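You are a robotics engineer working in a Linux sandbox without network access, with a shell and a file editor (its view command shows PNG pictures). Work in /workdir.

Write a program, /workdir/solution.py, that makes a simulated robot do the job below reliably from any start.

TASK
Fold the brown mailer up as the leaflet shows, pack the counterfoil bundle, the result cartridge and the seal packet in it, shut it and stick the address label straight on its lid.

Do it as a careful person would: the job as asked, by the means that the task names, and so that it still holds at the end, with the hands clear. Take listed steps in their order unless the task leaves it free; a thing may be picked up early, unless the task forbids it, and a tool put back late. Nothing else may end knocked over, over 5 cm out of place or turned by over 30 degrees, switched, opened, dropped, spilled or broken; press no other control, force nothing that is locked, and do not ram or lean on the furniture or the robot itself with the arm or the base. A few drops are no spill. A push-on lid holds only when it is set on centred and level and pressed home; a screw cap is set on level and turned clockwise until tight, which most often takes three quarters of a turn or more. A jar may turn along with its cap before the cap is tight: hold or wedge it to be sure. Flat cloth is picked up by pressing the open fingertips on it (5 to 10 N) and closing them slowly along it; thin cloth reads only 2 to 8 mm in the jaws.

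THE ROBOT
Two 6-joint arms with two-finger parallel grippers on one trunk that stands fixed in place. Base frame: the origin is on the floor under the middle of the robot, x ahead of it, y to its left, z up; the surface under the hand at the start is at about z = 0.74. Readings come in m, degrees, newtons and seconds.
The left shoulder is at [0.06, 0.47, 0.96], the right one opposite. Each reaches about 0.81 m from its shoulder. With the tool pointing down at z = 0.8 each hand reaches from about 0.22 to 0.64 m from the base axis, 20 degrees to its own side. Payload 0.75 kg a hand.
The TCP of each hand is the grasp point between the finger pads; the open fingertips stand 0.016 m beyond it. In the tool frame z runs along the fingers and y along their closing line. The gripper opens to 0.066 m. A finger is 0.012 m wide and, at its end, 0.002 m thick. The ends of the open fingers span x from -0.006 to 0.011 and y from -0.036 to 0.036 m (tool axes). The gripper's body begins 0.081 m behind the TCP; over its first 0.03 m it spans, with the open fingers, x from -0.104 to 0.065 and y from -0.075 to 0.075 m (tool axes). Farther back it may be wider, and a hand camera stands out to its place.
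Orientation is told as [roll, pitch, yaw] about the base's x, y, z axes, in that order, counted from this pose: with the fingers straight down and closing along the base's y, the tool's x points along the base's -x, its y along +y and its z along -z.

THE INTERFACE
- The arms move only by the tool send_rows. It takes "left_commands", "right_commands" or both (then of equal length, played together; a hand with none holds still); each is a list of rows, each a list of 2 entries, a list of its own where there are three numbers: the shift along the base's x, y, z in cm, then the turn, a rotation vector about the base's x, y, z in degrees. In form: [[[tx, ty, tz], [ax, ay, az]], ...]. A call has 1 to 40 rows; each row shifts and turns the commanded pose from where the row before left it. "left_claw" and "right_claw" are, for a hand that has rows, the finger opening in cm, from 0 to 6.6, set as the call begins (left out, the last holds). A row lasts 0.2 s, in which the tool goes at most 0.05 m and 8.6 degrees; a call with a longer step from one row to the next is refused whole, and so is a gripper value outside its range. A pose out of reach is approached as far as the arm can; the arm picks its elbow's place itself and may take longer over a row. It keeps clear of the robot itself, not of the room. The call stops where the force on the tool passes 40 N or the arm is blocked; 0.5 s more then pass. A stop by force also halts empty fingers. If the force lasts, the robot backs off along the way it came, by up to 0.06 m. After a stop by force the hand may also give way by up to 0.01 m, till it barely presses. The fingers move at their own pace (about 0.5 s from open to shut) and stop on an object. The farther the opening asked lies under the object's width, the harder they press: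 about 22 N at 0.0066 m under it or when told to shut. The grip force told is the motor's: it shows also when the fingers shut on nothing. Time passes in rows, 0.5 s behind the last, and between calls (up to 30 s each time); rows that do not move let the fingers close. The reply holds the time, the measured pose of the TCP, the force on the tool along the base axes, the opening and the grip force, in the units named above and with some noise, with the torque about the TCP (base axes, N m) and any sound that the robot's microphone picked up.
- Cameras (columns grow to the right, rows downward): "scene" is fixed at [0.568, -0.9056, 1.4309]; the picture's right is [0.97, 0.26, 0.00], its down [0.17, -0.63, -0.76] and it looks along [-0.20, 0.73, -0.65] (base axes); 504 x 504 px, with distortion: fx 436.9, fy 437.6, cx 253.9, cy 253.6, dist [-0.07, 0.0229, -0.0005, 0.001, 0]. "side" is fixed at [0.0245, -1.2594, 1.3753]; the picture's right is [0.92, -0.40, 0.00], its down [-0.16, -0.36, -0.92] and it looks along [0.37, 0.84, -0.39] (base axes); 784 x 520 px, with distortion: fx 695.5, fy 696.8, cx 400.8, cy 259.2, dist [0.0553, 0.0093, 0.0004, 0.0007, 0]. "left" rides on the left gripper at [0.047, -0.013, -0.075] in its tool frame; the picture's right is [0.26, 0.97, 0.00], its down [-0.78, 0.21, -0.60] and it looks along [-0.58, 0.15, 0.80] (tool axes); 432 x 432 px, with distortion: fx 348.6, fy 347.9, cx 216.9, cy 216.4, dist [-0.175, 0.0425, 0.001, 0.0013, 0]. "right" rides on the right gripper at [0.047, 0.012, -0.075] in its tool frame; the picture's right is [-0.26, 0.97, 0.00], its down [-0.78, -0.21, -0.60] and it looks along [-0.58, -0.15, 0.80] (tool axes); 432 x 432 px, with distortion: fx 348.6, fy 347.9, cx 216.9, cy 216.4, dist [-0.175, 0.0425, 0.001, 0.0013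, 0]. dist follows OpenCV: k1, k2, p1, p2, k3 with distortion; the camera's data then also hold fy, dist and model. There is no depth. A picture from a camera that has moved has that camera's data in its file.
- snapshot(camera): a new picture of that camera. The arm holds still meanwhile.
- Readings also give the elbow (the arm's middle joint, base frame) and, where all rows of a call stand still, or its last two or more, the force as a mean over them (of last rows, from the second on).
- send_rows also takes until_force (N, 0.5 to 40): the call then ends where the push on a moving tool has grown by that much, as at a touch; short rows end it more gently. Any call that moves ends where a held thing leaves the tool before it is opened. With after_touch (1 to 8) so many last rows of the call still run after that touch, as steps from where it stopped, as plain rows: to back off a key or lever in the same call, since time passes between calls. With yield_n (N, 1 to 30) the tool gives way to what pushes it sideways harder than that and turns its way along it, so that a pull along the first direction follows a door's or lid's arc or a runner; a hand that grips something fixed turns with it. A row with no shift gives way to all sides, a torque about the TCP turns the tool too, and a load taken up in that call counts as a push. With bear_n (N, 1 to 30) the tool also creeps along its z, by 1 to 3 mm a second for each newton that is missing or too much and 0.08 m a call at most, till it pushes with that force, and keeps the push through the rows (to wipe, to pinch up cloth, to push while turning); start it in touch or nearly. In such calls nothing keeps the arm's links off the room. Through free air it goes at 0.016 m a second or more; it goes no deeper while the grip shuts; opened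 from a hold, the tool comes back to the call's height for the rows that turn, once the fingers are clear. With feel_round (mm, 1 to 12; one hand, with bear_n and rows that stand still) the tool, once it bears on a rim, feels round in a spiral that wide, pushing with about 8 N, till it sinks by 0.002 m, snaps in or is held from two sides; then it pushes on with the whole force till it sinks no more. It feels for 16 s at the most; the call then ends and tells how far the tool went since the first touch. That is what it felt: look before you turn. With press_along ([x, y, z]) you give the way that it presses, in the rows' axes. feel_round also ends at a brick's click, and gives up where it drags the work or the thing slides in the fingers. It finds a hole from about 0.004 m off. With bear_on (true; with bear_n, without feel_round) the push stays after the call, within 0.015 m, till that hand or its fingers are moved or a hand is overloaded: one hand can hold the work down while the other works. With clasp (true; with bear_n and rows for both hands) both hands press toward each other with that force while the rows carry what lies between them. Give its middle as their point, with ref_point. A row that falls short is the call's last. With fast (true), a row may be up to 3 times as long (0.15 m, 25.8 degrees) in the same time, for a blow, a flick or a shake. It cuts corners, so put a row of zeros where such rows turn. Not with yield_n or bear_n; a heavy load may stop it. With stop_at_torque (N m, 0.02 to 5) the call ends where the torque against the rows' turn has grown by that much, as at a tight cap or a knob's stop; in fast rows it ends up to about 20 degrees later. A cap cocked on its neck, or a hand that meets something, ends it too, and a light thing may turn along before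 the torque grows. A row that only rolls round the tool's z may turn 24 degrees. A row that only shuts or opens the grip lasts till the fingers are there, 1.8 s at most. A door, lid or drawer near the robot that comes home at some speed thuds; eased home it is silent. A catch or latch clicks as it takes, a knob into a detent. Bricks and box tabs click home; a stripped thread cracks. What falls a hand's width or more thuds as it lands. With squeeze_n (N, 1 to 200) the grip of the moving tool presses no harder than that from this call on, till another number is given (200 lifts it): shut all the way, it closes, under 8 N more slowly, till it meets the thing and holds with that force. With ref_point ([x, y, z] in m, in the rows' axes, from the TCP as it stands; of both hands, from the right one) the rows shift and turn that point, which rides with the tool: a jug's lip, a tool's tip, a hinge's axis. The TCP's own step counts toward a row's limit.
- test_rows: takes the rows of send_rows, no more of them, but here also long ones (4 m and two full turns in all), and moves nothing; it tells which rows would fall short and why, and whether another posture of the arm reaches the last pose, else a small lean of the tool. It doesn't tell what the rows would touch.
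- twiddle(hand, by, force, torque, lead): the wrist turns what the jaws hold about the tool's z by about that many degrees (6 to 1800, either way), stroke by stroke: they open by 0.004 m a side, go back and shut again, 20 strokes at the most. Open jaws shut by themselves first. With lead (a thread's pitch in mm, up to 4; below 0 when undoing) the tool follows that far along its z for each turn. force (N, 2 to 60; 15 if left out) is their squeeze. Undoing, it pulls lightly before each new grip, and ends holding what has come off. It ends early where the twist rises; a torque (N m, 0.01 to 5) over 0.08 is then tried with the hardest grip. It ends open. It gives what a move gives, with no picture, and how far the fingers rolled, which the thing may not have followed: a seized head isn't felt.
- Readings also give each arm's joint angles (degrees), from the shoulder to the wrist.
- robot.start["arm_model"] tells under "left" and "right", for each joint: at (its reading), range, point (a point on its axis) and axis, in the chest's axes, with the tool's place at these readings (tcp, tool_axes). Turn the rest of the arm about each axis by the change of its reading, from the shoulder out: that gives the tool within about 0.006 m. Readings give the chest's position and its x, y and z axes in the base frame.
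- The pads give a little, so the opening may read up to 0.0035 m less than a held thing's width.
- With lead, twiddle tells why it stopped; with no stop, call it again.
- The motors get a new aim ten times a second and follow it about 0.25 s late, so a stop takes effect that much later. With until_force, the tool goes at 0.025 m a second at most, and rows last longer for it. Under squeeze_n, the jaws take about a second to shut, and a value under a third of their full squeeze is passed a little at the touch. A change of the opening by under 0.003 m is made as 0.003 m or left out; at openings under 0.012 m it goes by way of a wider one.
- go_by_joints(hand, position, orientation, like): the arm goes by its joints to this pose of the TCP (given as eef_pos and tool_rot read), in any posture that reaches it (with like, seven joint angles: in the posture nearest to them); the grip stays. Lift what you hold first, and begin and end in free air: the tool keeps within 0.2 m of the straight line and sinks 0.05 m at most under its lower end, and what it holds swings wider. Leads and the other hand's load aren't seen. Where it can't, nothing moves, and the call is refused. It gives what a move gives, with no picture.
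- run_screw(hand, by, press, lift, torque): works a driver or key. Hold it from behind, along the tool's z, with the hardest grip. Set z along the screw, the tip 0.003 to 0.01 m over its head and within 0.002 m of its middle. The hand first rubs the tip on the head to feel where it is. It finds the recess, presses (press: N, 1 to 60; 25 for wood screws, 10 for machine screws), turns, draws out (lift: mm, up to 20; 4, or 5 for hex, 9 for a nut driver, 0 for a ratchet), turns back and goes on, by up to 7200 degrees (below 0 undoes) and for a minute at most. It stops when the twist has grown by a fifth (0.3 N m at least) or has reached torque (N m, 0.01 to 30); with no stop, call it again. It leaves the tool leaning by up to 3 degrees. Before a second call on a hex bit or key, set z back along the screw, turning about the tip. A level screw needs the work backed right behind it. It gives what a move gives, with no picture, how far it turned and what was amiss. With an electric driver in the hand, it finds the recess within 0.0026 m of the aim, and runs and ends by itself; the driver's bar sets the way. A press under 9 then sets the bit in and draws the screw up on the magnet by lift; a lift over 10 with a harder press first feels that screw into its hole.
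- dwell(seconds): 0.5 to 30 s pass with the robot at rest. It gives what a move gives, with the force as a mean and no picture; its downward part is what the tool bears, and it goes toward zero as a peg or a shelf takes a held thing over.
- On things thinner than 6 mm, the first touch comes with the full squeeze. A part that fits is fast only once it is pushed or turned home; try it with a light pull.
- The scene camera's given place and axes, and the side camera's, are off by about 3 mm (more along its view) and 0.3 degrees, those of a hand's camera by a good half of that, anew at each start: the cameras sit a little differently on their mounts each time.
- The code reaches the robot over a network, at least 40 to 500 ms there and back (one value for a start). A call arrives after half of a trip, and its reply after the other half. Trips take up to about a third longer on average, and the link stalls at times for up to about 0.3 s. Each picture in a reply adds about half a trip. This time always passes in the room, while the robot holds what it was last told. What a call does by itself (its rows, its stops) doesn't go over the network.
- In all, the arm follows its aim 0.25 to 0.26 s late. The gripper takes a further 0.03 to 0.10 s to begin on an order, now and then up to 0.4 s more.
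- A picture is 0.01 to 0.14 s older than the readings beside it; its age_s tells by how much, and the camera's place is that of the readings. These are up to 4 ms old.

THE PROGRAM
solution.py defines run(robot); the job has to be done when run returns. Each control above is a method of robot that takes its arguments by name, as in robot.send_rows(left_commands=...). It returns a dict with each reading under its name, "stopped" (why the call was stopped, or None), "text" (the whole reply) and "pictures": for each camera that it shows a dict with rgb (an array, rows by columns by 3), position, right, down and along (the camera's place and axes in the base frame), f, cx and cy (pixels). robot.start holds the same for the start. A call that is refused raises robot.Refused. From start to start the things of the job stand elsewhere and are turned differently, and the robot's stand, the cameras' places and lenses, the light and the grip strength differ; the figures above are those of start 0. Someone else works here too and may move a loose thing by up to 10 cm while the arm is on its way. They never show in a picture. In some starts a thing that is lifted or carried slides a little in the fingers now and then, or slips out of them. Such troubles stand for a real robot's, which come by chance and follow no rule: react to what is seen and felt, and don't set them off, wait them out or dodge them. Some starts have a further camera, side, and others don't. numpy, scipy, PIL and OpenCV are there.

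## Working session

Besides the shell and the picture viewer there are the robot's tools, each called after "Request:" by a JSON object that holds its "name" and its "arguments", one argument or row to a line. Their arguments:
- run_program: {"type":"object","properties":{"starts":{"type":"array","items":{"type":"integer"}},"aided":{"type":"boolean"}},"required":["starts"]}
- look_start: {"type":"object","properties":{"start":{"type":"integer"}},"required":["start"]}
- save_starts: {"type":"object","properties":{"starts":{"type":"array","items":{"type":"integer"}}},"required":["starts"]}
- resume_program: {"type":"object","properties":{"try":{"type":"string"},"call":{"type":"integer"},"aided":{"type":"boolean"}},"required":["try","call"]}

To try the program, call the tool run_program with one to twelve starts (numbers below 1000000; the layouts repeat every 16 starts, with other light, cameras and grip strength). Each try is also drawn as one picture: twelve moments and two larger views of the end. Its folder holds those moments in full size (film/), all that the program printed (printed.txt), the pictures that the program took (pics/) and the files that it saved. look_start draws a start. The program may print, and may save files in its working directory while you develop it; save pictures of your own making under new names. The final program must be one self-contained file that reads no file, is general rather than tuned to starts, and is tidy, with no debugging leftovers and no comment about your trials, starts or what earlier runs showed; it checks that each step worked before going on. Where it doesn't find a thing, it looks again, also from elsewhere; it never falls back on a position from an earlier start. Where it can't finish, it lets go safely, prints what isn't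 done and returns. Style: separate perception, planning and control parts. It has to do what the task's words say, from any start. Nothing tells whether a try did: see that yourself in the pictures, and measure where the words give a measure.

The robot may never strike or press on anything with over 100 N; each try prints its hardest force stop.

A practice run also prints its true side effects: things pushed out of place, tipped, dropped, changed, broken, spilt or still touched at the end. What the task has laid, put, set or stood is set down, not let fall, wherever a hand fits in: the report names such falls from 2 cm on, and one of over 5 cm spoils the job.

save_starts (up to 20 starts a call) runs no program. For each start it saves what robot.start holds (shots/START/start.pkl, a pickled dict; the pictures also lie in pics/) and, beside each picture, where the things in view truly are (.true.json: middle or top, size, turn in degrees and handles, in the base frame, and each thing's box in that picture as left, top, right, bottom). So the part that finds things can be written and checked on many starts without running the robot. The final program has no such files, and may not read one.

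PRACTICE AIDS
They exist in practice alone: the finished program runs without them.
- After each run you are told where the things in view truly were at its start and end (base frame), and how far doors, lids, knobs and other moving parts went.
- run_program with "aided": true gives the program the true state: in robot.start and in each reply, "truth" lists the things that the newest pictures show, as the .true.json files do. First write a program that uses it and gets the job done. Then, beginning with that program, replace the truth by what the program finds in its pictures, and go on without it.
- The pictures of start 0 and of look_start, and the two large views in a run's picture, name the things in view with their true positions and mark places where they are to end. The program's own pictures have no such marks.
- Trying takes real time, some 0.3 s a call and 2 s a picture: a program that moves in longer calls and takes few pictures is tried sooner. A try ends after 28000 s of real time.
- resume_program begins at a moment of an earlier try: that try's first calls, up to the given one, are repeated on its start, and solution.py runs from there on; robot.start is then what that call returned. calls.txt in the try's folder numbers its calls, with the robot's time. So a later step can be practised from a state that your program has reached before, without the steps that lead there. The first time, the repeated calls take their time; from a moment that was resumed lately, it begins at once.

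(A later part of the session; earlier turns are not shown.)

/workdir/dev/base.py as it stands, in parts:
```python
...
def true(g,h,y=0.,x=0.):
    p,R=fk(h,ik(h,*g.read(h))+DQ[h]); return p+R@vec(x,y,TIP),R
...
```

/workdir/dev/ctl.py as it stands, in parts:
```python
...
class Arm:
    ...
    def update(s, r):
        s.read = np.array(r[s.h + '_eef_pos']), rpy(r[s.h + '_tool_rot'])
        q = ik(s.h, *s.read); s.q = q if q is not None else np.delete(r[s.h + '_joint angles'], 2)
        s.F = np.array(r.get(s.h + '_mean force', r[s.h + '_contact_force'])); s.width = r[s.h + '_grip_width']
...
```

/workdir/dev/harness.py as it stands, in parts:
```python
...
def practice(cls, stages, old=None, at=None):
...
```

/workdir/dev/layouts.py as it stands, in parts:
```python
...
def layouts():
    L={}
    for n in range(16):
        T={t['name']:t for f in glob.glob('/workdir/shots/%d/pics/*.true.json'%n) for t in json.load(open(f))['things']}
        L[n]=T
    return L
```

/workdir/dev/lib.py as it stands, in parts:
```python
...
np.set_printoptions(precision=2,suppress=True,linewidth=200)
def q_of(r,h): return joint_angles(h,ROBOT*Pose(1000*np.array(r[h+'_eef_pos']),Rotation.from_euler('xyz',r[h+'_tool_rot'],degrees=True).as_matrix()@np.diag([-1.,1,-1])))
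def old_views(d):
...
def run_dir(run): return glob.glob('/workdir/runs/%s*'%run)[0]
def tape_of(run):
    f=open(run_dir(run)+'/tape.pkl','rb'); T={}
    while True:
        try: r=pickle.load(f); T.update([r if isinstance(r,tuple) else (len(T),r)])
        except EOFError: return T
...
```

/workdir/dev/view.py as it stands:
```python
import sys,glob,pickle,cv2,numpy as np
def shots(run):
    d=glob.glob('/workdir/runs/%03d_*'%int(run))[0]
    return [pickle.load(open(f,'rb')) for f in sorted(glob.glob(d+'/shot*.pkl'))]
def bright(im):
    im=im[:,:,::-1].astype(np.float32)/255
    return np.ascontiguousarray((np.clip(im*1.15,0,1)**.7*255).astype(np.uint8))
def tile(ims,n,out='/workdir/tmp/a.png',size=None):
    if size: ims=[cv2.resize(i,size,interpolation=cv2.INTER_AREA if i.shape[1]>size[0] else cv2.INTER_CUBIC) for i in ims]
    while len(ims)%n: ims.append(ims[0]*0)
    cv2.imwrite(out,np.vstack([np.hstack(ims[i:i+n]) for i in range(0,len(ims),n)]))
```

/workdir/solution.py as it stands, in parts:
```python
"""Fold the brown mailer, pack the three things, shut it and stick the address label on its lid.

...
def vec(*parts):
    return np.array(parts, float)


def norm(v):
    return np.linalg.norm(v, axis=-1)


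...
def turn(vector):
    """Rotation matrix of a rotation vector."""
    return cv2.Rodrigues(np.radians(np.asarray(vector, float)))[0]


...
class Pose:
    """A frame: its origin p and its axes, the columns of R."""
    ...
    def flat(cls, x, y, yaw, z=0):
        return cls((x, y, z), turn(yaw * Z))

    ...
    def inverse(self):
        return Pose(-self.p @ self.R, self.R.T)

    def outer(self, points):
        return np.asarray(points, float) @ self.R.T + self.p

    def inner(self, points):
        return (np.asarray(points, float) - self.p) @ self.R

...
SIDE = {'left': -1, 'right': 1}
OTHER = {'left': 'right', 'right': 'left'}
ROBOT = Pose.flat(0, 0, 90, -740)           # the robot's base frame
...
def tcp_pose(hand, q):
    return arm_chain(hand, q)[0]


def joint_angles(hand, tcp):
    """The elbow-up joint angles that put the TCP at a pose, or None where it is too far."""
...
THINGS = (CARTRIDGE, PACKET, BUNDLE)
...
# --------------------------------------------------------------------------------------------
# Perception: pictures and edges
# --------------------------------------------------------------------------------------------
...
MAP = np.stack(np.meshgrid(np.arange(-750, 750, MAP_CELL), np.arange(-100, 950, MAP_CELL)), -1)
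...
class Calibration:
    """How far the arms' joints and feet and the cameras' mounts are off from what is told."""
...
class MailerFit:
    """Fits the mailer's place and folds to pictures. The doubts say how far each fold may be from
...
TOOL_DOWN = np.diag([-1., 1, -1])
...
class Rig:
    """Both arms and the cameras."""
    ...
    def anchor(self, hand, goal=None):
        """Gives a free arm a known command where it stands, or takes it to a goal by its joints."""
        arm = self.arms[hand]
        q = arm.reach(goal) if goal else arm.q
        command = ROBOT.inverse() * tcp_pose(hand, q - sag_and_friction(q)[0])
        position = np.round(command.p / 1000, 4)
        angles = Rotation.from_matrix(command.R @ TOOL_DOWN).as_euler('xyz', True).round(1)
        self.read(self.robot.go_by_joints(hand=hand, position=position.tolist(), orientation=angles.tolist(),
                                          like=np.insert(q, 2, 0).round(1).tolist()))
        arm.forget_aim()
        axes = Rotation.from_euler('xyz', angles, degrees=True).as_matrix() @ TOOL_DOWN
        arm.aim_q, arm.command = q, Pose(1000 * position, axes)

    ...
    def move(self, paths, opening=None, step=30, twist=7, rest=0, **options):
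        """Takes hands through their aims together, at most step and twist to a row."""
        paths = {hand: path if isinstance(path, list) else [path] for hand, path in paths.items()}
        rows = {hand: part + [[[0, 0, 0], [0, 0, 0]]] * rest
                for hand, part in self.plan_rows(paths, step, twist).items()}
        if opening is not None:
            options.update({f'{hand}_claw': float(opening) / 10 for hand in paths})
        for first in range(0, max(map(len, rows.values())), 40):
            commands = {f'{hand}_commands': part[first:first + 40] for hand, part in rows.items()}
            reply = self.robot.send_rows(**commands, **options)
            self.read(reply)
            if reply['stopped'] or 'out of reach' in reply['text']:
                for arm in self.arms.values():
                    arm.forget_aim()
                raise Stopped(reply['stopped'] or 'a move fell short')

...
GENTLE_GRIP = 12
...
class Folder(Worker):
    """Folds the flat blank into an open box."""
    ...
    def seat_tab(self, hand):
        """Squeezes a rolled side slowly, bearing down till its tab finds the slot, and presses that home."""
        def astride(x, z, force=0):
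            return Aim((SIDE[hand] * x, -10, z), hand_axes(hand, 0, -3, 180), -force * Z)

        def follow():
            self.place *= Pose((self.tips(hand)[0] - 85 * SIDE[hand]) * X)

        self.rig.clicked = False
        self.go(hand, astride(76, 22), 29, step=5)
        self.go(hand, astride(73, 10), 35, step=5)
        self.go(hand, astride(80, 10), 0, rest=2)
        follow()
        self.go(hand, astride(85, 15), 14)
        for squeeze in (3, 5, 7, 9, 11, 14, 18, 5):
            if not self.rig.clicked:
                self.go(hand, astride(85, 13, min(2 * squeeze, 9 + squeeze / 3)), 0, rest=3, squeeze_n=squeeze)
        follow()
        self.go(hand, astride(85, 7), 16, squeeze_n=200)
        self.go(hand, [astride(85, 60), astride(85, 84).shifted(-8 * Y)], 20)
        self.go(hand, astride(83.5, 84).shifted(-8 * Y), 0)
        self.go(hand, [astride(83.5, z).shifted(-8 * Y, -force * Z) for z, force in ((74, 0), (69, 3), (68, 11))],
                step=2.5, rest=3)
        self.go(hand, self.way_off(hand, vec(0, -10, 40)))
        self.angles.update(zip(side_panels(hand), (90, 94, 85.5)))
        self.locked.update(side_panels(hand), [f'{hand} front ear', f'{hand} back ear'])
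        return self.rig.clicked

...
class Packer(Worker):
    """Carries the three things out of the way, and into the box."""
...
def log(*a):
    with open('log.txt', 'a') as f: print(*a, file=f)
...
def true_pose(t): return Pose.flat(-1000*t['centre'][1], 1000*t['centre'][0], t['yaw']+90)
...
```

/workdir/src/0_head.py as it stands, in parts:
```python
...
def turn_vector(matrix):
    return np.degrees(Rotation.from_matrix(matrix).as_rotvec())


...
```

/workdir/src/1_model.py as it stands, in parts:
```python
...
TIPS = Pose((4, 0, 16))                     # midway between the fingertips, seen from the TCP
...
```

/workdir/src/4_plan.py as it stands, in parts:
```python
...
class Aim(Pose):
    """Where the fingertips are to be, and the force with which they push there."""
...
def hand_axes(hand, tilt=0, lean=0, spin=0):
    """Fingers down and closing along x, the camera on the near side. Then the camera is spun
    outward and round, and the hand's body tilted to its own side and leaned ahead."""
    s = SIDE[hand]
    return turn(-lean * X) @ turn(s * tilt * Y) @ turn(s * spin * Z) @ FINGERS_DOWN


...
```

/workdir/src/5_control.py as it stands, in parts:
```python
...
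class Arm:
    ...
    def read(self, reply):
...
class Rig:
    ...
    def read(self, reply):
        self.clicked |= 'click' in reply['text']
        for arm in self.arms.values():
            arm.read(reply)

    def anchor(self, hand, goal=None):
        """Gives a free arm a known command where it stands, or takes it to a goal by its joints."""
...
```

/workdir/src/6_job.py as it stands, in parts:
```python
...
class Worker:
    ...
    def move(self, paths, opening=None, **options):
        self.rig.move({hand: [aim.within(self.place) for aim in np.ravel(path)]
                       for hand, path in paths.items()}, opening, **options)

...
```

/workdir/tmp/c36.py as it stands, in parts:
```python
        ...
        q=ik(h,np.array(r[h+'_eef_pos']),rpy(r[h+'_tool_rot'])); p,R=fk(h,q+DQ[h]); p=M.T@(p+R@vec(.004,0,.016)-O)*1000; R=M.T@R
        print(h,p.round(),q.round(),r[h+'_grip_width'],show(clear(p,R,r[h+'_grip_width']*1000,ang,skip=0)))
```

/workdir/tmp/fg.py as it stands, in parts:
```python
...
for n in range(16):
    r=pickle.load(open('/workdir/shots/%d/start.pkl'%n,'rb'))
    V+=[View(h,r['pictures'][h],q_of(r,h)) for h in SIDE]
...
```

```bash
cd /workdir && ./lg 064_start3 76 88 a | cut -c1-130; echo; ./lg 064_start0 106 125 a | cut -c1-130; echo; ./lg 064_start8 115 126 a| cut -c1-130; echo; ./lg 064_start13 36 75 | cut -c1-130
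```

```text
76 hold_base |R 0,57,8 e0,-2,-4 F0,1,2 w60 | 
77 hold_base |R 0,57,4 e0,-2,-1 F-1,0,21 w59 | 
78 lift_edge |L -47,-94,108 e-2,-2,-1 F-6,-3,0 w66 | 
79 lift_edge |L -46,-93,21 e-1,-1,0 F2,1,3 w66 | 
80 lift_edge |L -47,-91,9 e-2,-2,2 F-9,-5,11 w66 | 
81 lift_edge |L -46,-83,9 e-1,-1,0 F-6,-15,4 w66 |R 0,56,4 e0,-2,-1 F-6,11,26 w60 | 
82 lift_edge |L -46,-80,32 e-1,-5,-8 F0,-11,-4 w66 | fw=18
83 lift_edge |L -45,-94,48 e0,1,0 F8,4,-4 w66 |R 1,56,4 e1,-2,-1 F3,-2,20 w60 | fw=2
84 lift_edge |L -45,-94,22 e0,-1,1 F1,0,1 w66 | 
85 lift_edge |L -46,-93,9 e-1,-3,2 F-10,-8,15 w66 | 
86 lift_edge |L -46,-83,10 e-1,0,1 F-10,-18,4 w66 |R 1,55,4 e1,-3,-1 F4,1,26 w61 | 
87 lift_edge |L -46,-78,36 e-1,-5,-10 F2,-10,-4 w66 | fw=23 box=1,406,0
88 lift_edge |L -46,-94,54 e-1,1,0 F7,2,-3 w66 |R 2,56,4 e2,-1,-1 F1,0,21 w60 | fw=6

106 hold_base |R 3,56,16 e2,-4,4 F-2,1,2 w60 | 
107 hold_base |R 4,55,3 e3,-5,-2 F13,-12,22 w58 | 
108 lift_edge |L -48,-93,108 e-2,-2,-1 F-6,-1,1 w66 | 
109 lift_edge |L -45,-92,19 e1,-2,-2 F1,0,1 w66 | 
110 lift_edge |L -46,-91,10 e-1,-2,3 F-10,-6,14 w66 | 
111 lift_edge |L -45,-81,10 e0,1,0 F-10,-15,3 w66 |R 4,54,4 e3,-4,-1 F1,5,27 w60 | box=-1,405,1
112 lift_edge |L -46,-78,33 e0,-2,-7 F1,-9,-6 w66 | bw=2 fw=16 box=-1,408,1 tilt=2
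113 lift_edge |L -47,-97,50 e-2,1,2 F6,3,-4 w66 |R 4,54,4 e3,-1,-1 F0,0,22 w58 | bw=0 fw=1 tilt=0
114 lift_edge |L -48,-96,23 e-2,-1,2 F2,0,1 w66 | 
115 lift_edge |L -47,-94,10 e-2,-2,3 F-6,-4,10 w66 | 
116 lift_edge |L -47,-81,10 e-2,4,0 F-9,-16,5 w66 |R 4,54,3 e3,-1,-2 F-2,9,26 w60 | 
117 lift_edge |L -46,-81,18 e-1,-10,-28 F-3,-13,-6 w66 | fw=7
118 lift_edge |L -40,-100,43 e6,-1,-12 F7,2,-4 w66 |R 4,54,4 e3,0,-1 F3,-2,22 w59 | fw=2
119 raise_front |L -39,-116,7 e6,-4,1 F-4,0,5 w35 | 
   !! ['stopped in row 3 (left hand): the force on the tool passed its limit at 40 N (the readings are from after the ']
120 withdraw |L -38,-111,9 e0,6,2 F3,3,3 w49 | box=-2,410,1
121 withdraw |R 4,54,4 e-1,1,0 F-8,7,3 w66 | 
122 withdraw |L -39,-124,23 e-1,-1,-3 F7,2,-4 w50 | 
123 withdraw |L -40,-125,122 e-1,-2,-3 F1,0,-3 w50 | 
125 withdraw |R 8,52,20 e0,-1,-4 F-11,10,-4 w66 | 

115  SEE ag0.94 err 0.0,-0.7,0.2 
116 hold_base |R -1,55,14 e-1,-2,2 F-1,1,3 w60 | 
117 hold_base |R 1,53,4 e1,-4,-1 F6,-7,18 w60 | 
118 lift_edge |L -46,-94,110 e-1,0,0 F-5,-2,0 w66 | 
119 lift_edge |L -46,-92,20 e-1,1,-1 F1,-1,2 w66 | 
120 lift_edge |L -45,-91,9 e0,0,2 F-4,-3,13 w66 | 
121 lift_edge |L -45,-85,9 e-1,-1,0 F-6,-16,4 w66 |R 1,53,4 e1,-4,-1 F1,4,24 w61 | 
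122 lift_edge |L -46,-84,13 e0,-7,-27 F2,-12,-5 w66 | 
   !! ['left hand out of reach, approached as far as the arm can: row 6 (row 6: the arm would meet the other arm; shor']
123 withdraw |L -46,-84,13 e0,0,0 F2,-12,-5 w66 | 
124 withdraw |R 1,51,4 e0,-1,0 F5,1,31 w66 | 
125 withdraw |L -46,-85,14 e-1,7,-18 F2,-10,-4 w66 | box=4,407,1
   !! ['left hand out of reach, approached as far as the arm can: row 1 (row 1: the arm would meet the other arm; shor']
EXC Stopped('a move fell short') [('f', 2037), ('fold_front', 1896), ('insist', 1848), ('withdraw', 1858), ('go', 1159), ('move', 

36  SEE ag0.94 err -0.7,-0.1,-0.3 
39 slide_to |L 50,85,5 e-12,-2,1 F-6,9,12 w11 |R -68,-61,5 e3,-8,1 F7,0,1 w11 | box=31,423,114
40 rise |L 60,89,125 e1,2,0 F1,-1,-3 w12 |R -73,-57,125 e-1,-1,0 F1,-1,-3 w12 | box=29,424,113
43  SEE ag0.92 err -0.3,-0.8,0.5 
46 slide_to |L 34,93,6 e-9,-4,2 F-5,3,9 w11 |R -43,-83,5 e4,-9,1 F7,0,2 w12 | box=23,416,109
47 rise |L 43,98,125 e1,2,0 F0,0,-4 w12 |R -45,-78,125 e-1,0,0 F0,1,-4 w12 | box=21,414,108
50  SEE ag0.98 err -0.3,-0.3,0.1 
53 slide_to |L 31,92,5 e-7,-4,1 F-5,4,10 w11 |R -33,-89,5 e4,-8,1 F8,0,1 w12 | box=21,412,107
57  SEE ag0.95 err -0.1,0.2,-0.3 
64  SEE ag0.94 err -0.8,-0.0,-0.3 
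68  SEE ag0.94 err -0.8,0.0,-0.3 
71 slide_to |L 2,99,5 e-11,-8,1 F-10,6,12 w11 |R -55,-79,5 e6,-6,1 F6,3,1 w12 | box=27,425,90
72 rise |L 12,106,125 e1,2,0 F1,-2,-4 w12 |R -63,-76,124 e-1,-1,-1 F0,0,-3 w12 | box=25,426,90
75  SEE ag0.90 err 0.1,-0.6,-0.4 
```

```bash
cd /workdir && cat > tmp/t3.py <<'E'
exec(open('/workdir/dev/lib.py').read())
for run,ns in (('064_start0',(116,117,118)),('064_start8',(121,122,125)),('064_start3',(113,114))):
    T=tape_of(run)
    for n in ns: print(run,n,T[n]['time'],T[n]['stopped'],T[n]['left_joint angles'],T[n]['right_joint angles'],[l for l in T[n]['text'].split('\n') if not l.startswith(('time','left_','right_','chest'))])
E
python3 tmp/t3.py; sed -n 117,120p runs/064_start0/calls.txt | cut -c1-400
```

```text
064_start0 116 224.1 None [63.8, 41.2, 0.0, 87.6, -18.7, 45.7, -12.2] [46.5, 63.1, 0.0, 44.4, 9.9, 62.3, -48.3] ["left joints allow a turn about the tool's z of: [160.0, -180.0]", "right joints allow a turn about the tool's z of: [220.0, -120.0]"]
064_start0 117 228.1 None [63.9, 40.7, 0.0, 86.6, -18.4, 47.6, -13.6] [46.4, 63.1, 0.0, 44.4, 9.9, 62.3, -48.4] ["left joints allow a turn about the tool's z of: [160.0, 0.0]"]
064_start0 118 230.3 None [66.3, 36.7, 0.0, 88.9, -18.8, 48.1, -9.7] [46.5, 63.3, 0.0, 43.9, 9.6, 62.6, -48.2] ["left joints allow a turn about the tool's z of: [160.0, -180.0]", "right joints allow a turn about the tool's z of: [220.0, -120.0]"]
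064_start8 121 226.8 None [65.4, 42.2, 0.0, 85.5, -19.2, 47.4, -7.0] [47.4, 62.3, 0.0, 46.2, 7.8, 62.0, -51.0] ["left joints allow a turn about the tool's z of: [170.0, -20.0]", "right joints allow a turn about the tool's z of: [220.0, -120.0]"]
064_start8 122 228.6 None [65.4, 41.8, 0.0, 85.5, -19.4, 47.8, -6.5] [47.4, 62.3, 0.0, 46.2, 7.7, 62.0, -51.1] ['left hand out of reach, approached as far as the arm can: row 6 (row 6: the arm would meet the other arm; short by 0.003 m and 0.0 degrees)', "left joints allow a turn about the tool's z of: [170.0, 0.0]"]
064_start8 125 231.2 None [65.3, 41.7, 0.0, 85.5, -19.5, 47.8, -6.6] [47.5, 62.2, 0.0, 46.2, 7.8, 62.2, -50.9] ['left hand out of reach, approached as far as the arm can: row 1 (row 1: the arm would meet the other arm; short by 0.017 m and 0.0 degrees)', "left joints allow a turn about the tool's z of: [170.0, 0.0]"]
064_start3 113 216.8 None [60.5, 40.9, 0.0, 88.1, -23.4, 45.8, -14.0] [45.4, 61.7, 0.0, 46.3, 15.8, 60.9, -48.6] ["left joints allow a turn about the tool's z of: [160.0, -190.0]", "right joints allow a turn about the tool's z of: [220.0, -120.0]"]
064_start3 114 221.8 None [57.6, 41.3, 0.0, 82.2, -21.8, 49.5, -19.7] [45.4, 61.7, 0.0, 46.4, 15.8, 60.9, -48.8] ["left joints allow a turn about the tool's z of: [150.0, 0.0]"]
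117 228.1 s send_rows
118 230.3 s send_rows
119 232.4 s send_rows
120 233.8 s send_rows
```

```bash
cd /workdir && cat >> dev/lib.py <<'E'
def job_at(run,stage):
    G=globals()
    class In(pickle.Unpickler):
        def persistent_load(s,n): return None if n=='tape' else G[n]
    return In(open(run_dir(run)+'/at_%s.pkl'%stage,'rb')).load()[0]
E
cat > tmp/t3.py <<'E'
exec(open('/workdir/dev/lib.py').read())
D={}
for n in (3,0,8,13):
    for st in ('set_out','fold_front'):
        try: C=job_at('064_start%d'%n,st).rig.calibration
        except FileNotFoundError: continue
        print(n,st,C.joints); D[n]=C.joints
pickle.dump(D,open('tmp/dq.pkl','wb'))
E
python3 tmp/t3.py; cat dev/kin.py | head -30
```

```text
3 set_out {'left': array([ 0.15, -0.3 , -0.58,  0.6 , -0.43,  0.84]), 'right': array([ 0.84,  0.28, -0.27, -3.34,  1.31, -0.45])}
3 fold_front {'left': array([ 0.12, -0.29, -0.59,  0.63, -0.45,  0.78]), 'right': array([ 0.81,  0.32, -0.24, -3.31,  1.31, -0.44])}
0 set_out {'left': array([ 0.72,  0.23,  0.31, -2.52,  0.13,  0.66]), 'right': array([-0.6 , -0.31,  0.51,  2.32,  0.19, -1.22])}
0 fold_front {'left': array([ 0.63, -0.06,  0.45, -2.49,  0.1 ,  0.47]), 'right': array([-0.7 , -0.3 ,  0.47,  2.38,  0.25, -1.33])}
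8 set_out {'left': array([ 0.17, -0.01,  0.14, -0.98,  0.24, -4.79]), 'right': array([-1.36,  0.04, -0.1 ,  4.59,  0.64,  0.74])}
8 fold_front {'left': array([ 0.16, -0.01,  0.22, -0.96,  0.18, -4.87]), 'right': array([-1.34,  0.08, -0.09,  4.6 ,  0.67,  0.7 ])}
13 set_out {'left': array([-0.41,  0.24,  0.11,  1.01,  1.02,  0.87]), 'right': array([ 0.26,  0.59,  0.05, -0.38,  2.66,  1.67])}
import numpy as np, cv2, pickle
from scipy.spatial.transform import Rotation as Rot
np.set_printoptions(precision=4, suppress=True, linewidth=200)
R0 = np.diag([-1., 1., -1.])
SIDE = {'left': 1, 'right': -1}
def vec(*a): return np.array(a, float)
def unit(v):
    v = np.asarray(v, float); return v / np.linalg.norm(v)
def rot(axis, deg): return Rot.from_rotvec(unit(axis) * np.radians(deg)).as_matrix()
def rx(d): return rot((1, 0, 0), d)
def ry(d): return rot((0, 1, 0), d)
def rz(d): return rot((0, 0, 1), d)
def rv(R): return np.degrees(Rot.from_matrix(R).as_rotvec())
def from_rv(v): return Rot.from_rotvec(np.radians(v)).as_matrix()
def rpy(a): return Rot.from_euler('xyz', a, degrees=True).as_matrix() @ R0
def tool(z, y=None, x=None):
    z = unit(z)
    if y is not None:
        y = unit(y - z * np.dot(y, z)); x = np.cross(y, z)
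    else:
        x = unit(x - z * np.dot(x, z)); y = np.cross(z, x)
    return np.column_stack([x, y, z])
UP = np.hypot(.05955, .3); UA = np.degrees(np.arctan2(.05955, .3)); FORE = .3; HANDL = .1997
def fk(h, q, full=False):
    """q: six readings (deg)"""
    s = -SIDE[h]
    p = vec(.06, .47 * SIDE[h], .96); R = rz(s * q[0]); P = [p]; A = [vec(0, 0, s), R[:, 1]]; P.append(p)
    R = R @ ry(q[1]); p = p + R @ vec(.05955, 0, .3); P.append(p); A.append(R[:, 1])
    R = R @ ry(q[2] - 90); p = p + R @ vec(.3, 0, 0); P.append(p); A.append(s * R[:, 0])
    R = R @ rx(s * q[3]); P.append(p); A.append(R[:, 1])
```

```bash
cd /workdir && cat > dev/mock.py <<'E'
"""mock.py LAYOUT [DQ key | random seed >= 100] [limit]: dry run; clearances of the commanded poses"""
import sys,os,pickle,json,glob,inspect
LAY,KEY,LIM=(list(map(int,sys.argv[1:]))+[3,3,20][len(sys.argv)-1:])[:3]
d='/workdir/tmp/mock%d'%((LAY+KEY)%2); os.makedirs(d,exist_ok=True); os.chdir(d); os.system('rm -f *')
exec(open('/workdir/solution.py').read())
rng=np.random.default_rng(KEY); DQ=pickle.load(open('/workdir/tmp/dq.pkl','rb')).get(KEY) or {h:(KEY>=100)*rng.uniform(-1,1,6)*vec(1.4,.6,.6,4.6,2.6,4.6) for h in SIDE}
def blocks(w):
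    B={'rail':((-15,-75,-95),(20,75,-62)),'plate':((-30,-50,-95),(35,50,-81)),'cam':((42,-25,-87),(67,25,-63)),'dummy':((-110,-23,-138),(-72,23,-92)),'motor':((-72,-25,-135),(25,25,-95)),'wrist':((-35,-35,-230),(35,35,-135))}
    for k,z in enumerate((16,2,-12,-27,-42)):
        t=min(1,(16-z+7)/58); x0,x1,y=-1-25*t,9+19*t,2.5+23.5*t; z0=z-15 if k<4 else -62
        B['f+%d'%k]=((x0,w/2,z0),(x1,w/2+y,z)); B['f-%d'%k]=((x0,-w/2-y,z0),(x1,-w/2,z))
    return list(B),np.array(list(B.values()),float)
U=np.array([p for p in product(np.linspace(0,1,13),repeat=3) if sum(c in (0,1) for c in p)>=2])
def apart(P,W):
    N,B={},{}; best=(99,'','')
    for h in SIDE: N[h],B[h]=blocks(W[h])
    for h in SIDE:
        o=OTHER[h]; Q=P[o].inner(P[h].outer(B[h][:,:1]+U*(B[h][:,1:]-B[h][:,:1])))[:,:,None]
        D=norm(np.maximum(0,np.maximum(B[o][:,0]-Q,Q-B[o][:,1]))); i,_,j=np.unravel_index(D.argmin(),D.shape)
        best=min(best,(D.min(),*((N[h][i],N[o][j]) if h=='left' else (N[o][j],N[h][i]))))
    return best
def who():
    f=inspect.currentframe().f_back; o=[]
    while f and len(o)<2:
        if f.f_code.co_name not in ('call','move','go','both','grip','send_rows','travel','note','go_by_joints','anchor','insist','f'): o.append(f.f_code.co_name)
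        f=f.f_back
    return '<'.join(o)
WORST={}
def note(kind,v,*more):
    k=kind,who()
    if v<WORST.get(k,(1e9,))[0]: WORST[k]=(round(v),r.n+1,*more)
class Robot:
    class Refused(Exception): pass
    def __init__(s,n):
        s.start=pickle.load(open('/workdir/shots/%d/start.pkl'%n,'rb')); s.T=[t for f in glob.glob('/workdir/shots/%d/pics/*.true.json'%n) for t in json.load(open(f))['things']]
        s.start['truth']=s.T; s.t=0; s.n=0; s.c={}; s.w={h:66 for h in SIDE}
    def reply(s):
        r={k:v for k,v in s.start.items() if k!='pictures'}; s.t+=.8; s.n+=1; r.update(text='time click',stopped=None,time=s.t)
        for h in SIDE:
            P=ROBOT.inverse()*tcp_pose(h,s.rig.arms[h].aim_q); r.update({h+'_eef_pos':P.p/1000,h+'_tool_rot':Rotation.from_matrix(P.R@TOOL_DOWN).as_euler('xyz',degrees=True),h+'_grip_width':s.w[h]/1000})
        return r
    def send_rows(s,**k):
        for h in SIDE: s.w[h]=max(k.get(h+'_claw',s.w[h]/10)*10,41 if k.get('squeeze_n')==GENTLE_GRIP else 5)
        n=max(len(k.get(h+'_commands',[])) for h in SIDE)
        for i in range(n):
            for h in SIDE:
                if h+'_commands' not in k: continue
                a,b=k[h+'_commands'][i]; assert norm(a)<=5 and norm(b)<=8.6,(a,b)
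                q0=joint_angles(h,ROBOT*s.c[h]); s.c[h]=Pose(s.c[h].p+10*np.array(a),turn(b)@s.c[h].R); q=joint_angles(h,ROBOT*s.c[h])
                if q is None or q0 is None: note('COMMAND OUT OF REACH',0,h); continue
                if abs(q-q0).max()>25: note('fast joint',-abs(q-q0).max(),h,q0.round(),q.round())
                B=blocks(s.w[h])[1]; Q=tcp_pose(h,q+DQ[h]).outer(B[:,:1]+U*(B[:,1:]-B[:,:1])); c=np.hypot(np.maximum(Q[...,1]-172,0),np.maximum(Q[...,2]-85,0)).min()
                if c<8: note('platform',c,h)
            if (i%2 or i==n-1) and norm(s.c['left'].p-s.c['right'].p)<260:
                e=apart(s.c,s.w)
                if e[0]<LIM: note('hands',*e,'row',i+1)
                if os.environ.get('TRACE')==str(s.n+1): print(i+1,e)
        s.t+=.2*n
        return s.reply()
    def go_by_joints(s,hand,position,orientation,**k):
        s.c[hand]=Pose(1000*np.array(position),Rotation.from_euler('xyz',orientation,degrees=True).as_matrix()@TOOL_DOWN); return s.reply()
    def dwell(s,seconds): s.t+=seconds; return s.reply()
    def snapshot(s,camera): s.n+=1; return {'pictures':{camera:s.start['pictures'][camera]},'truth':s.T}
r=Robot(LAY); _init=Rig.__init__
def init(s,robot): r.rig=s; _init(s,robot); s.calibration.joints=DQ
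Rig.__init__=init
TT={t['name']:true_pose(t) for t in r.T if 'yaw' in t and 'centre' in t}; AT={th:TT[th.name]*Pose.flat(0,0,90) for th in THINGS}
def see(s,v): s.sightings=[[]]; return TT['brown mailer']
Calibration.see_blank=see; _slide=Folder.slide_to
def slide(s,goal,*a):
    rise=s.rise; n=[0]
    def count():
        rise(); n[0]+=1
        if n[0]==2: s.place=goal
    s.rise=count; _slide(s,goal,*a); del s.rise
Folder.slide_to=slide
def near(s): s.agreement=1; return s
MailerFit.near=near
find_thing=lambda th,*a:AT[th]; slide_in_grip=lambda *a:0; fit_label=lambda v,p:p; find_label=lambda v:TT['address label']*Pose(75*Z)
bare_bench=lambda v,c:(MAP[...,1]>235)&((MAP[...,1]<700)|(MAP[...,0]<0))&(MAP[...,0]>min(-320,min(p.p[0] for p in AT.values())-60))
_put=Packer.put_down; _in=Packer.lies_in_box
def put(s,th,c): _put(s,th,c); AT[th]=c.goal
Packer.put_down=put; Packer.lies_in_box=lambda s,t:_in(s,t) or 1
run(r); print('mock',r.n,'calls',round(r.t),'s',os.popen('grep -e EXC -e ^shift log.txt | sed s/.*route//').read().strip())
for k,v in WORST.items(): print(' ',*k,*v)
E
time python3 dev/mock.py 3 8 35
```

```text
mock 471 calls 891 s ['0,402,0', '0,368,0']
  hands look_round<survey 30 12 rail rail row 6
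  hands look_round<recalibrate 24 57 rail rail row 14
  hands lift_edge<raise_front 0 81 rail dummy row 6
  hands raise_front<fold_front 0 90 rail dummy row 30
  hands rise<raise_front 26 100 f+3 rail row 6
  hands lift_edge<fold_back_ear 22 143 dummy rail row 2
  hands bend_ear<fold_back_ear 4 146 dummy plate row 8
  hands fold_front_ear<fold_ears 0 166 dummy rail row 1
  hands loosen_side<fold_ears 5 207 f-0 dummy row 33
  hands raise_back<fold_back 5 219 rail rail row 3
  hands roll_side<fold_right 25 254 rail rail row 1
  hands seat_tab<fold_right 11 256 rail rail row 3
  hands hold_wall<fold_left 14 268 rail rail row 8
  hands let_go<fold_left 2 271 rail rail row 9
  hands roll_side<fold_left 9 286 rail rail row 1
  hands seat_tab<fold_left 0 287 rail rail row 1
  hands lay_label<stick_label 22 444 cam f-1 row 2
real	0m8.164s
user	0m8.022s
sys	0m0.203s
```

```bash
cd /workdir && for c in 81 82; do TRACE=$c python3 dev/mock.py 3 8 35 | grep '^[0-9]' | head -8 | sed 's/np.float64//' | tr '\n' ' '; echo; done;  for c in 82 87; do TRACE=$c python3 dev/mock.py 3 3 35 | grep '^[0-9]' | sed 's/np.float64//' | cut -c1-9| tr '\n' ' '; echo; done; python3 dev/mock.py 3 3 15; python3 - <<'E'
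import pickle
s=pickle.load(open('/workdir/shots/0/start.pkl','rb')); print(s.keys()); print(s['arm_model']['left'].keys())
E
```

```text
2 ((24.565828848846344), 'f+4', 'plate') 4 ((12.945778343710742), 'rail', 'motor') 6 ((0.0), 'rail', 'dummy') 
2 ((0.0), 'rail', 'dummy') 4 ((0.0), 'f+2', 'motor') 6 ((0.0), 'f+2', 'motor') 8 ((0.0), 'f+2', 'motor') 10 ((0.0), 'f+2', 'motor') 12 ((0.0), 'f+2', 'motor') 14 ((0.0), 'f+2', 'motor') 15 ((0.0), 'f+1', 'motor') 
2 ((12.78 4 ((13.18 6 ((13.33 8 ((13.35 10 ((13.2 12 ((13.4 14 ((13.9 15 ((14.1 
2 ((9.858 4 ((10.15 6 ((10.41 8 ((10.60 10 ((11.5 12 ((11.8 14 ((11.2 15 ((10.8 
mock 471 calls 884 s ['0,402,0', '0,368,0']
  hands lift_edge<raise_front 10 87 rail motor row 2
  hands raise_front<fold_front 13 97 rail dummy row 3
  hands bend_ear<fold_back_ear 1 128 f-4 dummy row 6
  hands fold_front_ear<fold_ears 0 167 dummy f-3 row 6
  hands seat_tab<fold_left 11 288 rail rail row 3
dict_keys(['stopped', 'text', 'time', 'left_eef_pos', 'left_tool_rot', 'left_contact_force', 'left_torque', 'left_grip_width', 'left_grasp_force', 'left_joint angles', 'left_elbow', 'right_eef_pos', 'right_tool_rot', 'right_contact_force', 'right_torque', 'right_grip_width', 'right_grasp_force', 'right_joint angles', 'right_elbow', 'chest position', 'chest axes', 'pictures', 'arm_model'])
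dict_keys(['at', 'range', 'point', 'axis', 'slides', 'tcp', 'tool_axes'])
```

```bash
cd /workdir && cat > dev/x8.py <<'E'
def probe(job,tape):
    rig=job.rig
    for h in SIDE: rig.anchor(h)
    A=lambda h,x,y,z,f=0: Aim((x,y,z),hand_axes(h,0,0,180),-f*Z)
    rig.move({'left':A('left',-130,330,100),'right':A('right',85,330,100)},10,rest=2)
    def test(x0,dy,dz,show=False):
        goal=ROBOT.inverse()*tcp_pose('right',rig.arms['right'].q); c=rig.arms['left'].command
        p=goal.p+ROBOT.R.T@vec(-x0,dy,dz)
        rows=[[((p-c.p)/10).tolist(),turn_vector(goal.R@c.R.T).tolist()],[(ROBOT.R.T@vec(11,0,0)).tolist(),[0,0,0]]]
        r=tape.robot.test_rows(left_commands=rows); t=r['text']
        if show: log(list(r),t)
        import re; m=re.findall(r'short by ([0-9.]+) m',t)
        return '%4d'%(x0-110+1000*float(m[-1])) if m else '   .'
    test(200,0,0,True)
    for dz in range(60,-61,-10): log('%4d'%dz,*[test(200,dy,dz) for dy in range(-60,61,10)])
    rig.move({'right':[A('right',85,330,30),A('right',85,330,4,16)]},step=4,rest=3)
    rig.move({'left':A('left',-130,330,60)})
    log('cmd-read',(ROBOT*rig.arms['right'].command).p-tcp_pose('right',rig.arms['right'].q).p)
    for dz in range(60,-61,-10): log('%4d'%dz,*[test(200,dy,dz) for dy in (-20,0,20)])
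    rig.move({'right':A('right',85,330,100)})
JOB,STAGES=Job,[probe]; run=practice(JOB,STAGES)
E
./build x8
```

```text
(no output)
```

Request:
{"name": "run_program", "arguments": {
  "starts": [3],
  "aided": true
}}

```text
start 3: the program ran to its end; ended at 35 s after 215 calls; force stops 0; side effects: none; picture: runs/065_start3/film.png
truly, at the start (base frame, m): brown mailer middle [0.337, -0.001, 0.741], turned -89.0 degrees; counterfoil bundle middle [0.413, 0.277, 0.748], turned 15.0 degrees; brown mailer inside top [0.341, -0.001, 0.743], turned -89.0 degrees; result cartridge middle [0.472, 0.382, 0.748], turned -10.0 degrees; seal packet middle [0.528, 0.241, 0.748], turned 38.0 degrees; address label middle [0.43, -0.353, 0.815], turned -99.0 degrees; brown mailer left inner wall middle [0.334, 0.191, 0.741], turned to -0.0 degrees (shut 90.0, open 0.0); brown mailer right front ear middle [0.255, -0.11, 0.741], turned to -0.0 degrees (shut 90.0, open 0.0); brown mailer front wall middle [0.253, -0.002, 0.741], turned to -0.0 degrees (shut 90.0, open 0.0); brown mailer right outer wall middle [0.338, -0.122, 0.741], turned to -0.0 degrees (shut 90.0, open 0.0); brown mailer left wall top middle [0.335, 0.156, 0.741], turned to -0.0 degrees (shut 90.0, open 0.0); brown mailer right wall top middle [0.338, -0.158, 0.741], turned to -0.0 degrees (shut 90.0, open 0.0); brown mailer right inner wall middle [0.339, -0.193, 0.741], turned to -0.0 degrees (shut 90.0, open 0.0); brown mailer right back ear middle [0.42, -0.108, 0.741], turned to 0.0 degrees (shut 90.0, open 0.0); brown mailer left outer wall middle [0.335, 0.12, 0.741], turned to -0.0 degrees (shut 90.0, open 0.0); brown mailer left back ear middle [0.418, 0.107, 0.741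], turned to 0.0 degrees (shut 90.0, open 0.0)
truly, at the end (base frame, m): brown mailer middle [0.336, -0.002, 0.742], turned -89.0 degrees; counterfoil bundle middle [0.413, 0.277, 0.748], turned 15.0 degrees; brown mailer inside top [0.34, -0.002, 0.743], turned -89.0 degrees; result cartridge middle [0.472, 0.382, 0.748], turned -10.0 degrees; seal packet middle [0.528, 0.241, 0.748], turned 38.0 degrees; address label middle [0.43, -0.353, 0.815], turned -99.0 degrees; brown mailer left outer wall middle [0.335, 0.119, 0.742], turned to 0.0 degrees (shut 90.0, open 0.0); brown mailer left wall top middle [0.335, 0.155, 0.742], turned to -0.0 degrees (shut 90.0, open 0.0); brown mailer left inner wall middle [0.334, 0.19, 0.742], turned to -0.0 degrees (shut 90.0, open 0.0); brown mailer left front ear middle [0.253, 0.105, 0.742], turned to -0.0 degrees (shut 90.0, open 0.0); brown mailer right outer wall middle [0.338, -0.123, 0.742], turned to 0.0 degrees (shut 90.0, open 0.0); brown mailer left back ear middle [0.418, 0.107, 0.742], turned to 0.0 degrees (shut 90.0, open 0.0); brown mailer right wall top middle [0.338, -0.158, 0.742], turned to -0.0 degrees (shut 90.0, open 0.0); brown mailer right front ear middle [0.255, -0.11, 0.742], turned to 0.0 degrees (shut 90.0, open 0.0); brown mailer right back ear middle [0.42, -0.108, 0.742], turned to 0.0 degrees (shut 90.0, open 0.0); brown mailer right inner wall middle [0.339, -0.193, 0.742], turned to -0.0 degrees (shut 90.0, open 0.0)
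truly, parts that move: brown mailer left inner wall turns from 90 (shut) to 0 (open) degrees: -0 at the start, -0 to -0 on the way, -0 at the end; brown mailer right front ear turns from 90 (shut) to 0 (open) degrees: -0 at the start, -0 to -0 on the way, 0 at the end; brown mailer front wall turns from 90 (shut) to 0 (open) degrees: -0 at the start, -0 to -0 on the way, 0 at the end; brown mailer right outer wall turns from 90 (shut) to 0 (open) degrees: -0 at the start, -0 to -0 on the way, 0 at the end; brown mailer left wall top turns from 90 (shut) to 0 (open) degrees: -0 at the start, -0 to -0 on the way, -0 at the end; brown mailer right wall top turns from 90 (shut) to 0 (open) degrees: -0 at the start, -0 to -0 on the way, -0 at the end; brown mailer right inner wall turns from 90 (shut) to 0 (open) degrees: -0 at the start, -0 to -0 on the way, -0 at the end; brown mailer right back ear turns from 90 (shut) to 0 (open) degrees: 0 at the start, 0 to 0 on the way, 0 at the end
```

```bash
cd /workdir && cat runs/065*/log.txt | cut -c1-400
```

```text
== probe at call 0
3 probe |L -132,-4,100 e-1,1,0 F-5,-3,0 w10 |R 85,-9,98 e1,-1,-2 F0,-1,2 w10 | box=1,337,1 cb=-277,413,8,105,0 rc=-382,472,8,80,0 sp=-241,528,8,128,0 al=353,430,75,-9,0
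['stopped', 'text', 'every row is in reach', 'truth', 'pictures'] every row is in reach
  60    .    .   96  111  121  122  122  122  121  117  112  104   95
  50    .    .   95  109  121  119  120  120  119  117  112  104   93
  40    .    .    .   96  106  114  114  116  116  115  111  104    .
  30    .    .    .    .    .    .    .    .    .    .    .    .    .
  20    .    .    .    .    .    .    .    .    .    .    .    .    .
  10    .    .    .    .    .    .    .    .    .    .    .    .    .
   0    .    .    .    .    .    .    .    .    .    .    .    .    .
 -10    .    .    .    .    .    .    .    .    .    .    .    .    .
 -20    .    .    .    .    .    .    .    .    .    .    .    .    .
 -30    .  103  109  116  116  116  116  114  108   98    .    .    .
 -40   98  105  111  116  119  119  120  119  121  114   98    .    .
 -50   98  105  111  116  119  121  122  122  121  114  100    .    .
 -60   95  106  111  116  119  121  122  122  122  114  100    .    .
4 probe |R 89,-13,6 e5,-5,2 F7,-5,34 w7 | 
5 probe |L -133,-5,60 e-1,0,0 F0,0,2 w10 | 
cmd-read [  4.6  -1.  -15.7]
  60  119  119  116
  50  119  119  116
  40  117  119  117
  30  117  119  117
  20  108  112  114
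  10    .    .    .
   0    .    .    .
 -10    .    .    .
 -20    .    .    .
 -30    .    .    .
 -40    .    .    .
 -50  113  111  101
 -60  115  118  116
6 probe |R 83,-6,100 e1,1,0 F1,0,-4 w10 | 
```

```bash
cd /workdir && cat > dev/x8.py <<'E'
def probe(job,tape):
    import re
    rig=job.rig
    for h in SIDE: rig.anchor(h)
    def test(R,off,way):
        goal=rig.arms['right'].tips; c=rig.arms['left'].command
        P=ROBOT.inverse()*Pose(goal.p+off-220*way,R)*TIPS.inverse()
        rows=[[((P.p-c.p)/10).tolist(),turn_vector(P.R@c.R.T).tolist()],[(ROBOT.R.T@way*22).tolist(),[0,0,0]]]
        t=tape.robot.test_rows(left_commands=rows)['text']; m=re.findall(r'row 2: the arm would meet the other arm; short by ([0-9.]+) m',t)
        return '%4d'%(1000*float(m[-1])) if m else '   .' if 'every' in t else '   ?'
    RL=hand_axes('left',0,-16,90)
    for spin in (90,-90):
        rig.move({'left':Aim((-145,250,150),RL),'right':Aim((30,450,150),hand_axes('right',15,0,spin))},60,rest=2)
        log('spin',spin)
        for dz in (60,30,0,-30): log('%4d'%dz,*[test(RL,vec(dx,0,dz),Y) for dx in range(-165,1,15)])
    RL=hand_axes('left',88,0,90)
    for spin in (90,0):
        rig.move({'left':Aim((-190,450,170),RL),'right':Aim((30,450,150),hand_axes('right',0,0,spin))},6,rest=2)
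        log('finger at spin',spin,*[test(RL,vec(0,0,dz),X) for dz in range(0,220,15)])
JOB,STAGES=Job,[probe]; run=practice(JOB,STAGES)
E
./build x8
```

```text
(no output)
```

Request:
{"name": "run_program", "arguments": {
  "starts": [3],
  "aided": true
}}

```text
start 3: the program ran to its end; ended at 20 s after 101 calls; force stops 0; side effects: none; picture: runs/066_start3/film.png
truly, at the start (base frame, m): brown mailer middle [0.337, -0.001, 0.741], turned -89.0 degrees; counterfoil bundle middle [0.413, 0.277, 0.748], turned 15.0 degrees; brown mailer inside top [0.341, -0.001, 0.743], turned -89.0 degrees; result cartridge middle [0.472, 0.382, 0.748], turned -10.0 degrees; seal packet middle [0.528, 0.241, 0.748], turned 38.0 degrees; address label middle [0.43, -0.353, 0.815], turned -99.0 degrees; brown mailer left inner wall middle [0.334, 0.191, 0.741], turned to -0.0 degrees (shut 90.0, open 0.0); brown mailer right front ear middle [0.255, -0.11, 0.741], turned to -0.0 degrees (shut 90.0, open 0.0); brown mailer front wall middle [0.253, -0.002, 0.741], turned to -0.0 degrees (shut 90.0, open 0.0); brown mailer right outer wall middle [0.338, -0.122, 0.741], turned to -0.0 degrees (shut 90.0, open 0.0); brown mailer left wall top middle [0.335, 0.156, 0.741], turned to -0.0 degrees (shut 90.0, open 0.0); brown mailer right wall top middle [0.338, -0.158, 0.741], turned to -0.0 degrees (shut 90.0, open 0.0); brown mailer right inner wall middle [0.339, -0.193, 0.741], turned to -0.0 degrees (shut 90.0, open 0.0); brown mailer right back ear middle [0.42, -0.108, 0.741], turned to 0.0 degrees (shut 90.0, open 0.0); brown mailer left outer wall middle [0.335, 0.12, 0.741], turned to -0.0 degrees (shut 90.0, open 0.0); brown mailer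 left back ear middle [0.418, 0.107, 0.741], turned to 0.0 degrees (shut 90.0, open 0.0)
truly, at the end (base frame, m): brown mailer middle [0.337, -0.001, 0.741], turned -89.0 degrees; counterfoil bundle middle [0.413, 0.277, 0.748], turned 15.0 degrees; brown mailer inside top [0.341, -0.001, 0.743], turned -89.0 degrees; result cartridge middle [0.472, 0.382, 0.748], turned -10.0 degrees; seal packet middle [0.528, 0.241, 0.748], turned 38.0 degrees; address label middle [0.43, -0.353, 0.815], turned -99.0 degrees; brown mailer back wall middle [0.421, 0.0, 0.741], turned to -0.0 degrees (shut 90.0, open 0.0); brown mailer left front ear middle [0.253, 0.105, 0.741], turned to -0.0 degrees (shut 90.0, open 0.0); brown mailer lid middle [0.503, 0.001, 0.741], turned to -0.0 degrees (shut 90.0, open 0.0); brown mailer right back ear middle [0.42, -0.108, 0.741], turned to 0.0 degrees (shut 90.0, open 0.0); brown mailer right lid wing middle [0.504, -0.1, 0.741], turned to 0.0 degrees (shut 90.0, open 0.0); brown mailer left wall top middle [0.335, 0.156, 0.741], turned to -0.0 degrees (shut 90.0, open 0.0); brown mailer left outer wall middle [0.335, 0.12, 0.741], turned to -0.0 degrees (shut 90.0, open 0.0); brown mailer left inner wall middle [0.334, 0.191, 0.741], turned to -0.0 degrees (shut 90.0, open 0.0); brown mailer tuck flap middle [0.582, 0.002, 0.741], turned to -0.0 degrees (shut 90.0, open 0.0); brown mailer right outer wall middle [0.338, -0.122, 0.741], turned to -0.0 degrees (shut 90.0, open 0.0)
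truly, parts that move: brown mailer left inner wall turns from 90 (shut) to 0 (open) degrees: -0 at the start, -0 to -0 on the way, -0 at the end; brown mailer right front ear turns from 90 (shut) to 0 (open) degrees: -0 at the start, -0 to -0 on the way, -0 at the end; brown mailer front wall turns from 90 (shut) to 0 (open) degrees: -0 at the start, -0 to -0 on the way, -0 at the end; brown mailer right outer wall turns from 90 (shut) to 0 (open) degrees: -0 at the start, -0 to -0 on the way, -0 at the end; brown mailer left wall top turns from 90 (shut) to 0 (open) degrees: -0 at the start, -0 to -0 on the way, -0 at the end; brown mailer right wall top turns from 90 (shut) to 0 (open) degrees: -0 at the start, -0 to -0 on the way, -0 at the end; brown mailer right inner wall turns from 90 (shut) to 0 (open) degrees: -0 at the start, -0 to -0 on the way, -0 at the end; brown mailer right back ear turns from 90 (shut) to 0 (open) degrees: 0 at the start, 0 to 0 on the way, 0 at the end
```

```bash
cd /workdir && cat runs/066*/log.txt | grep -v probe | cut -c1-400
```

```text
spin 90
  60    .    .    .    .    .   10   17   17   22   48   62   69
  30    .    .    .    .    .    5   13   14   13    8   51   64
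   0    .    .    .    .    7   20   22   22   18   11   12    ?
 -30    .    .    .    .    .   15   17   15   28   58   65   65
spin -90
  60    .    .    .    .    .    6   17   17   17   14   50   66
  30    .    .    .    .    .    .   11   14   14   14    ?    ?
   0    .    .    .    .    .    .    .    .    .    .   12   30
 -30    .    .    .    .    .    .    .    .    .   46   65   73
```

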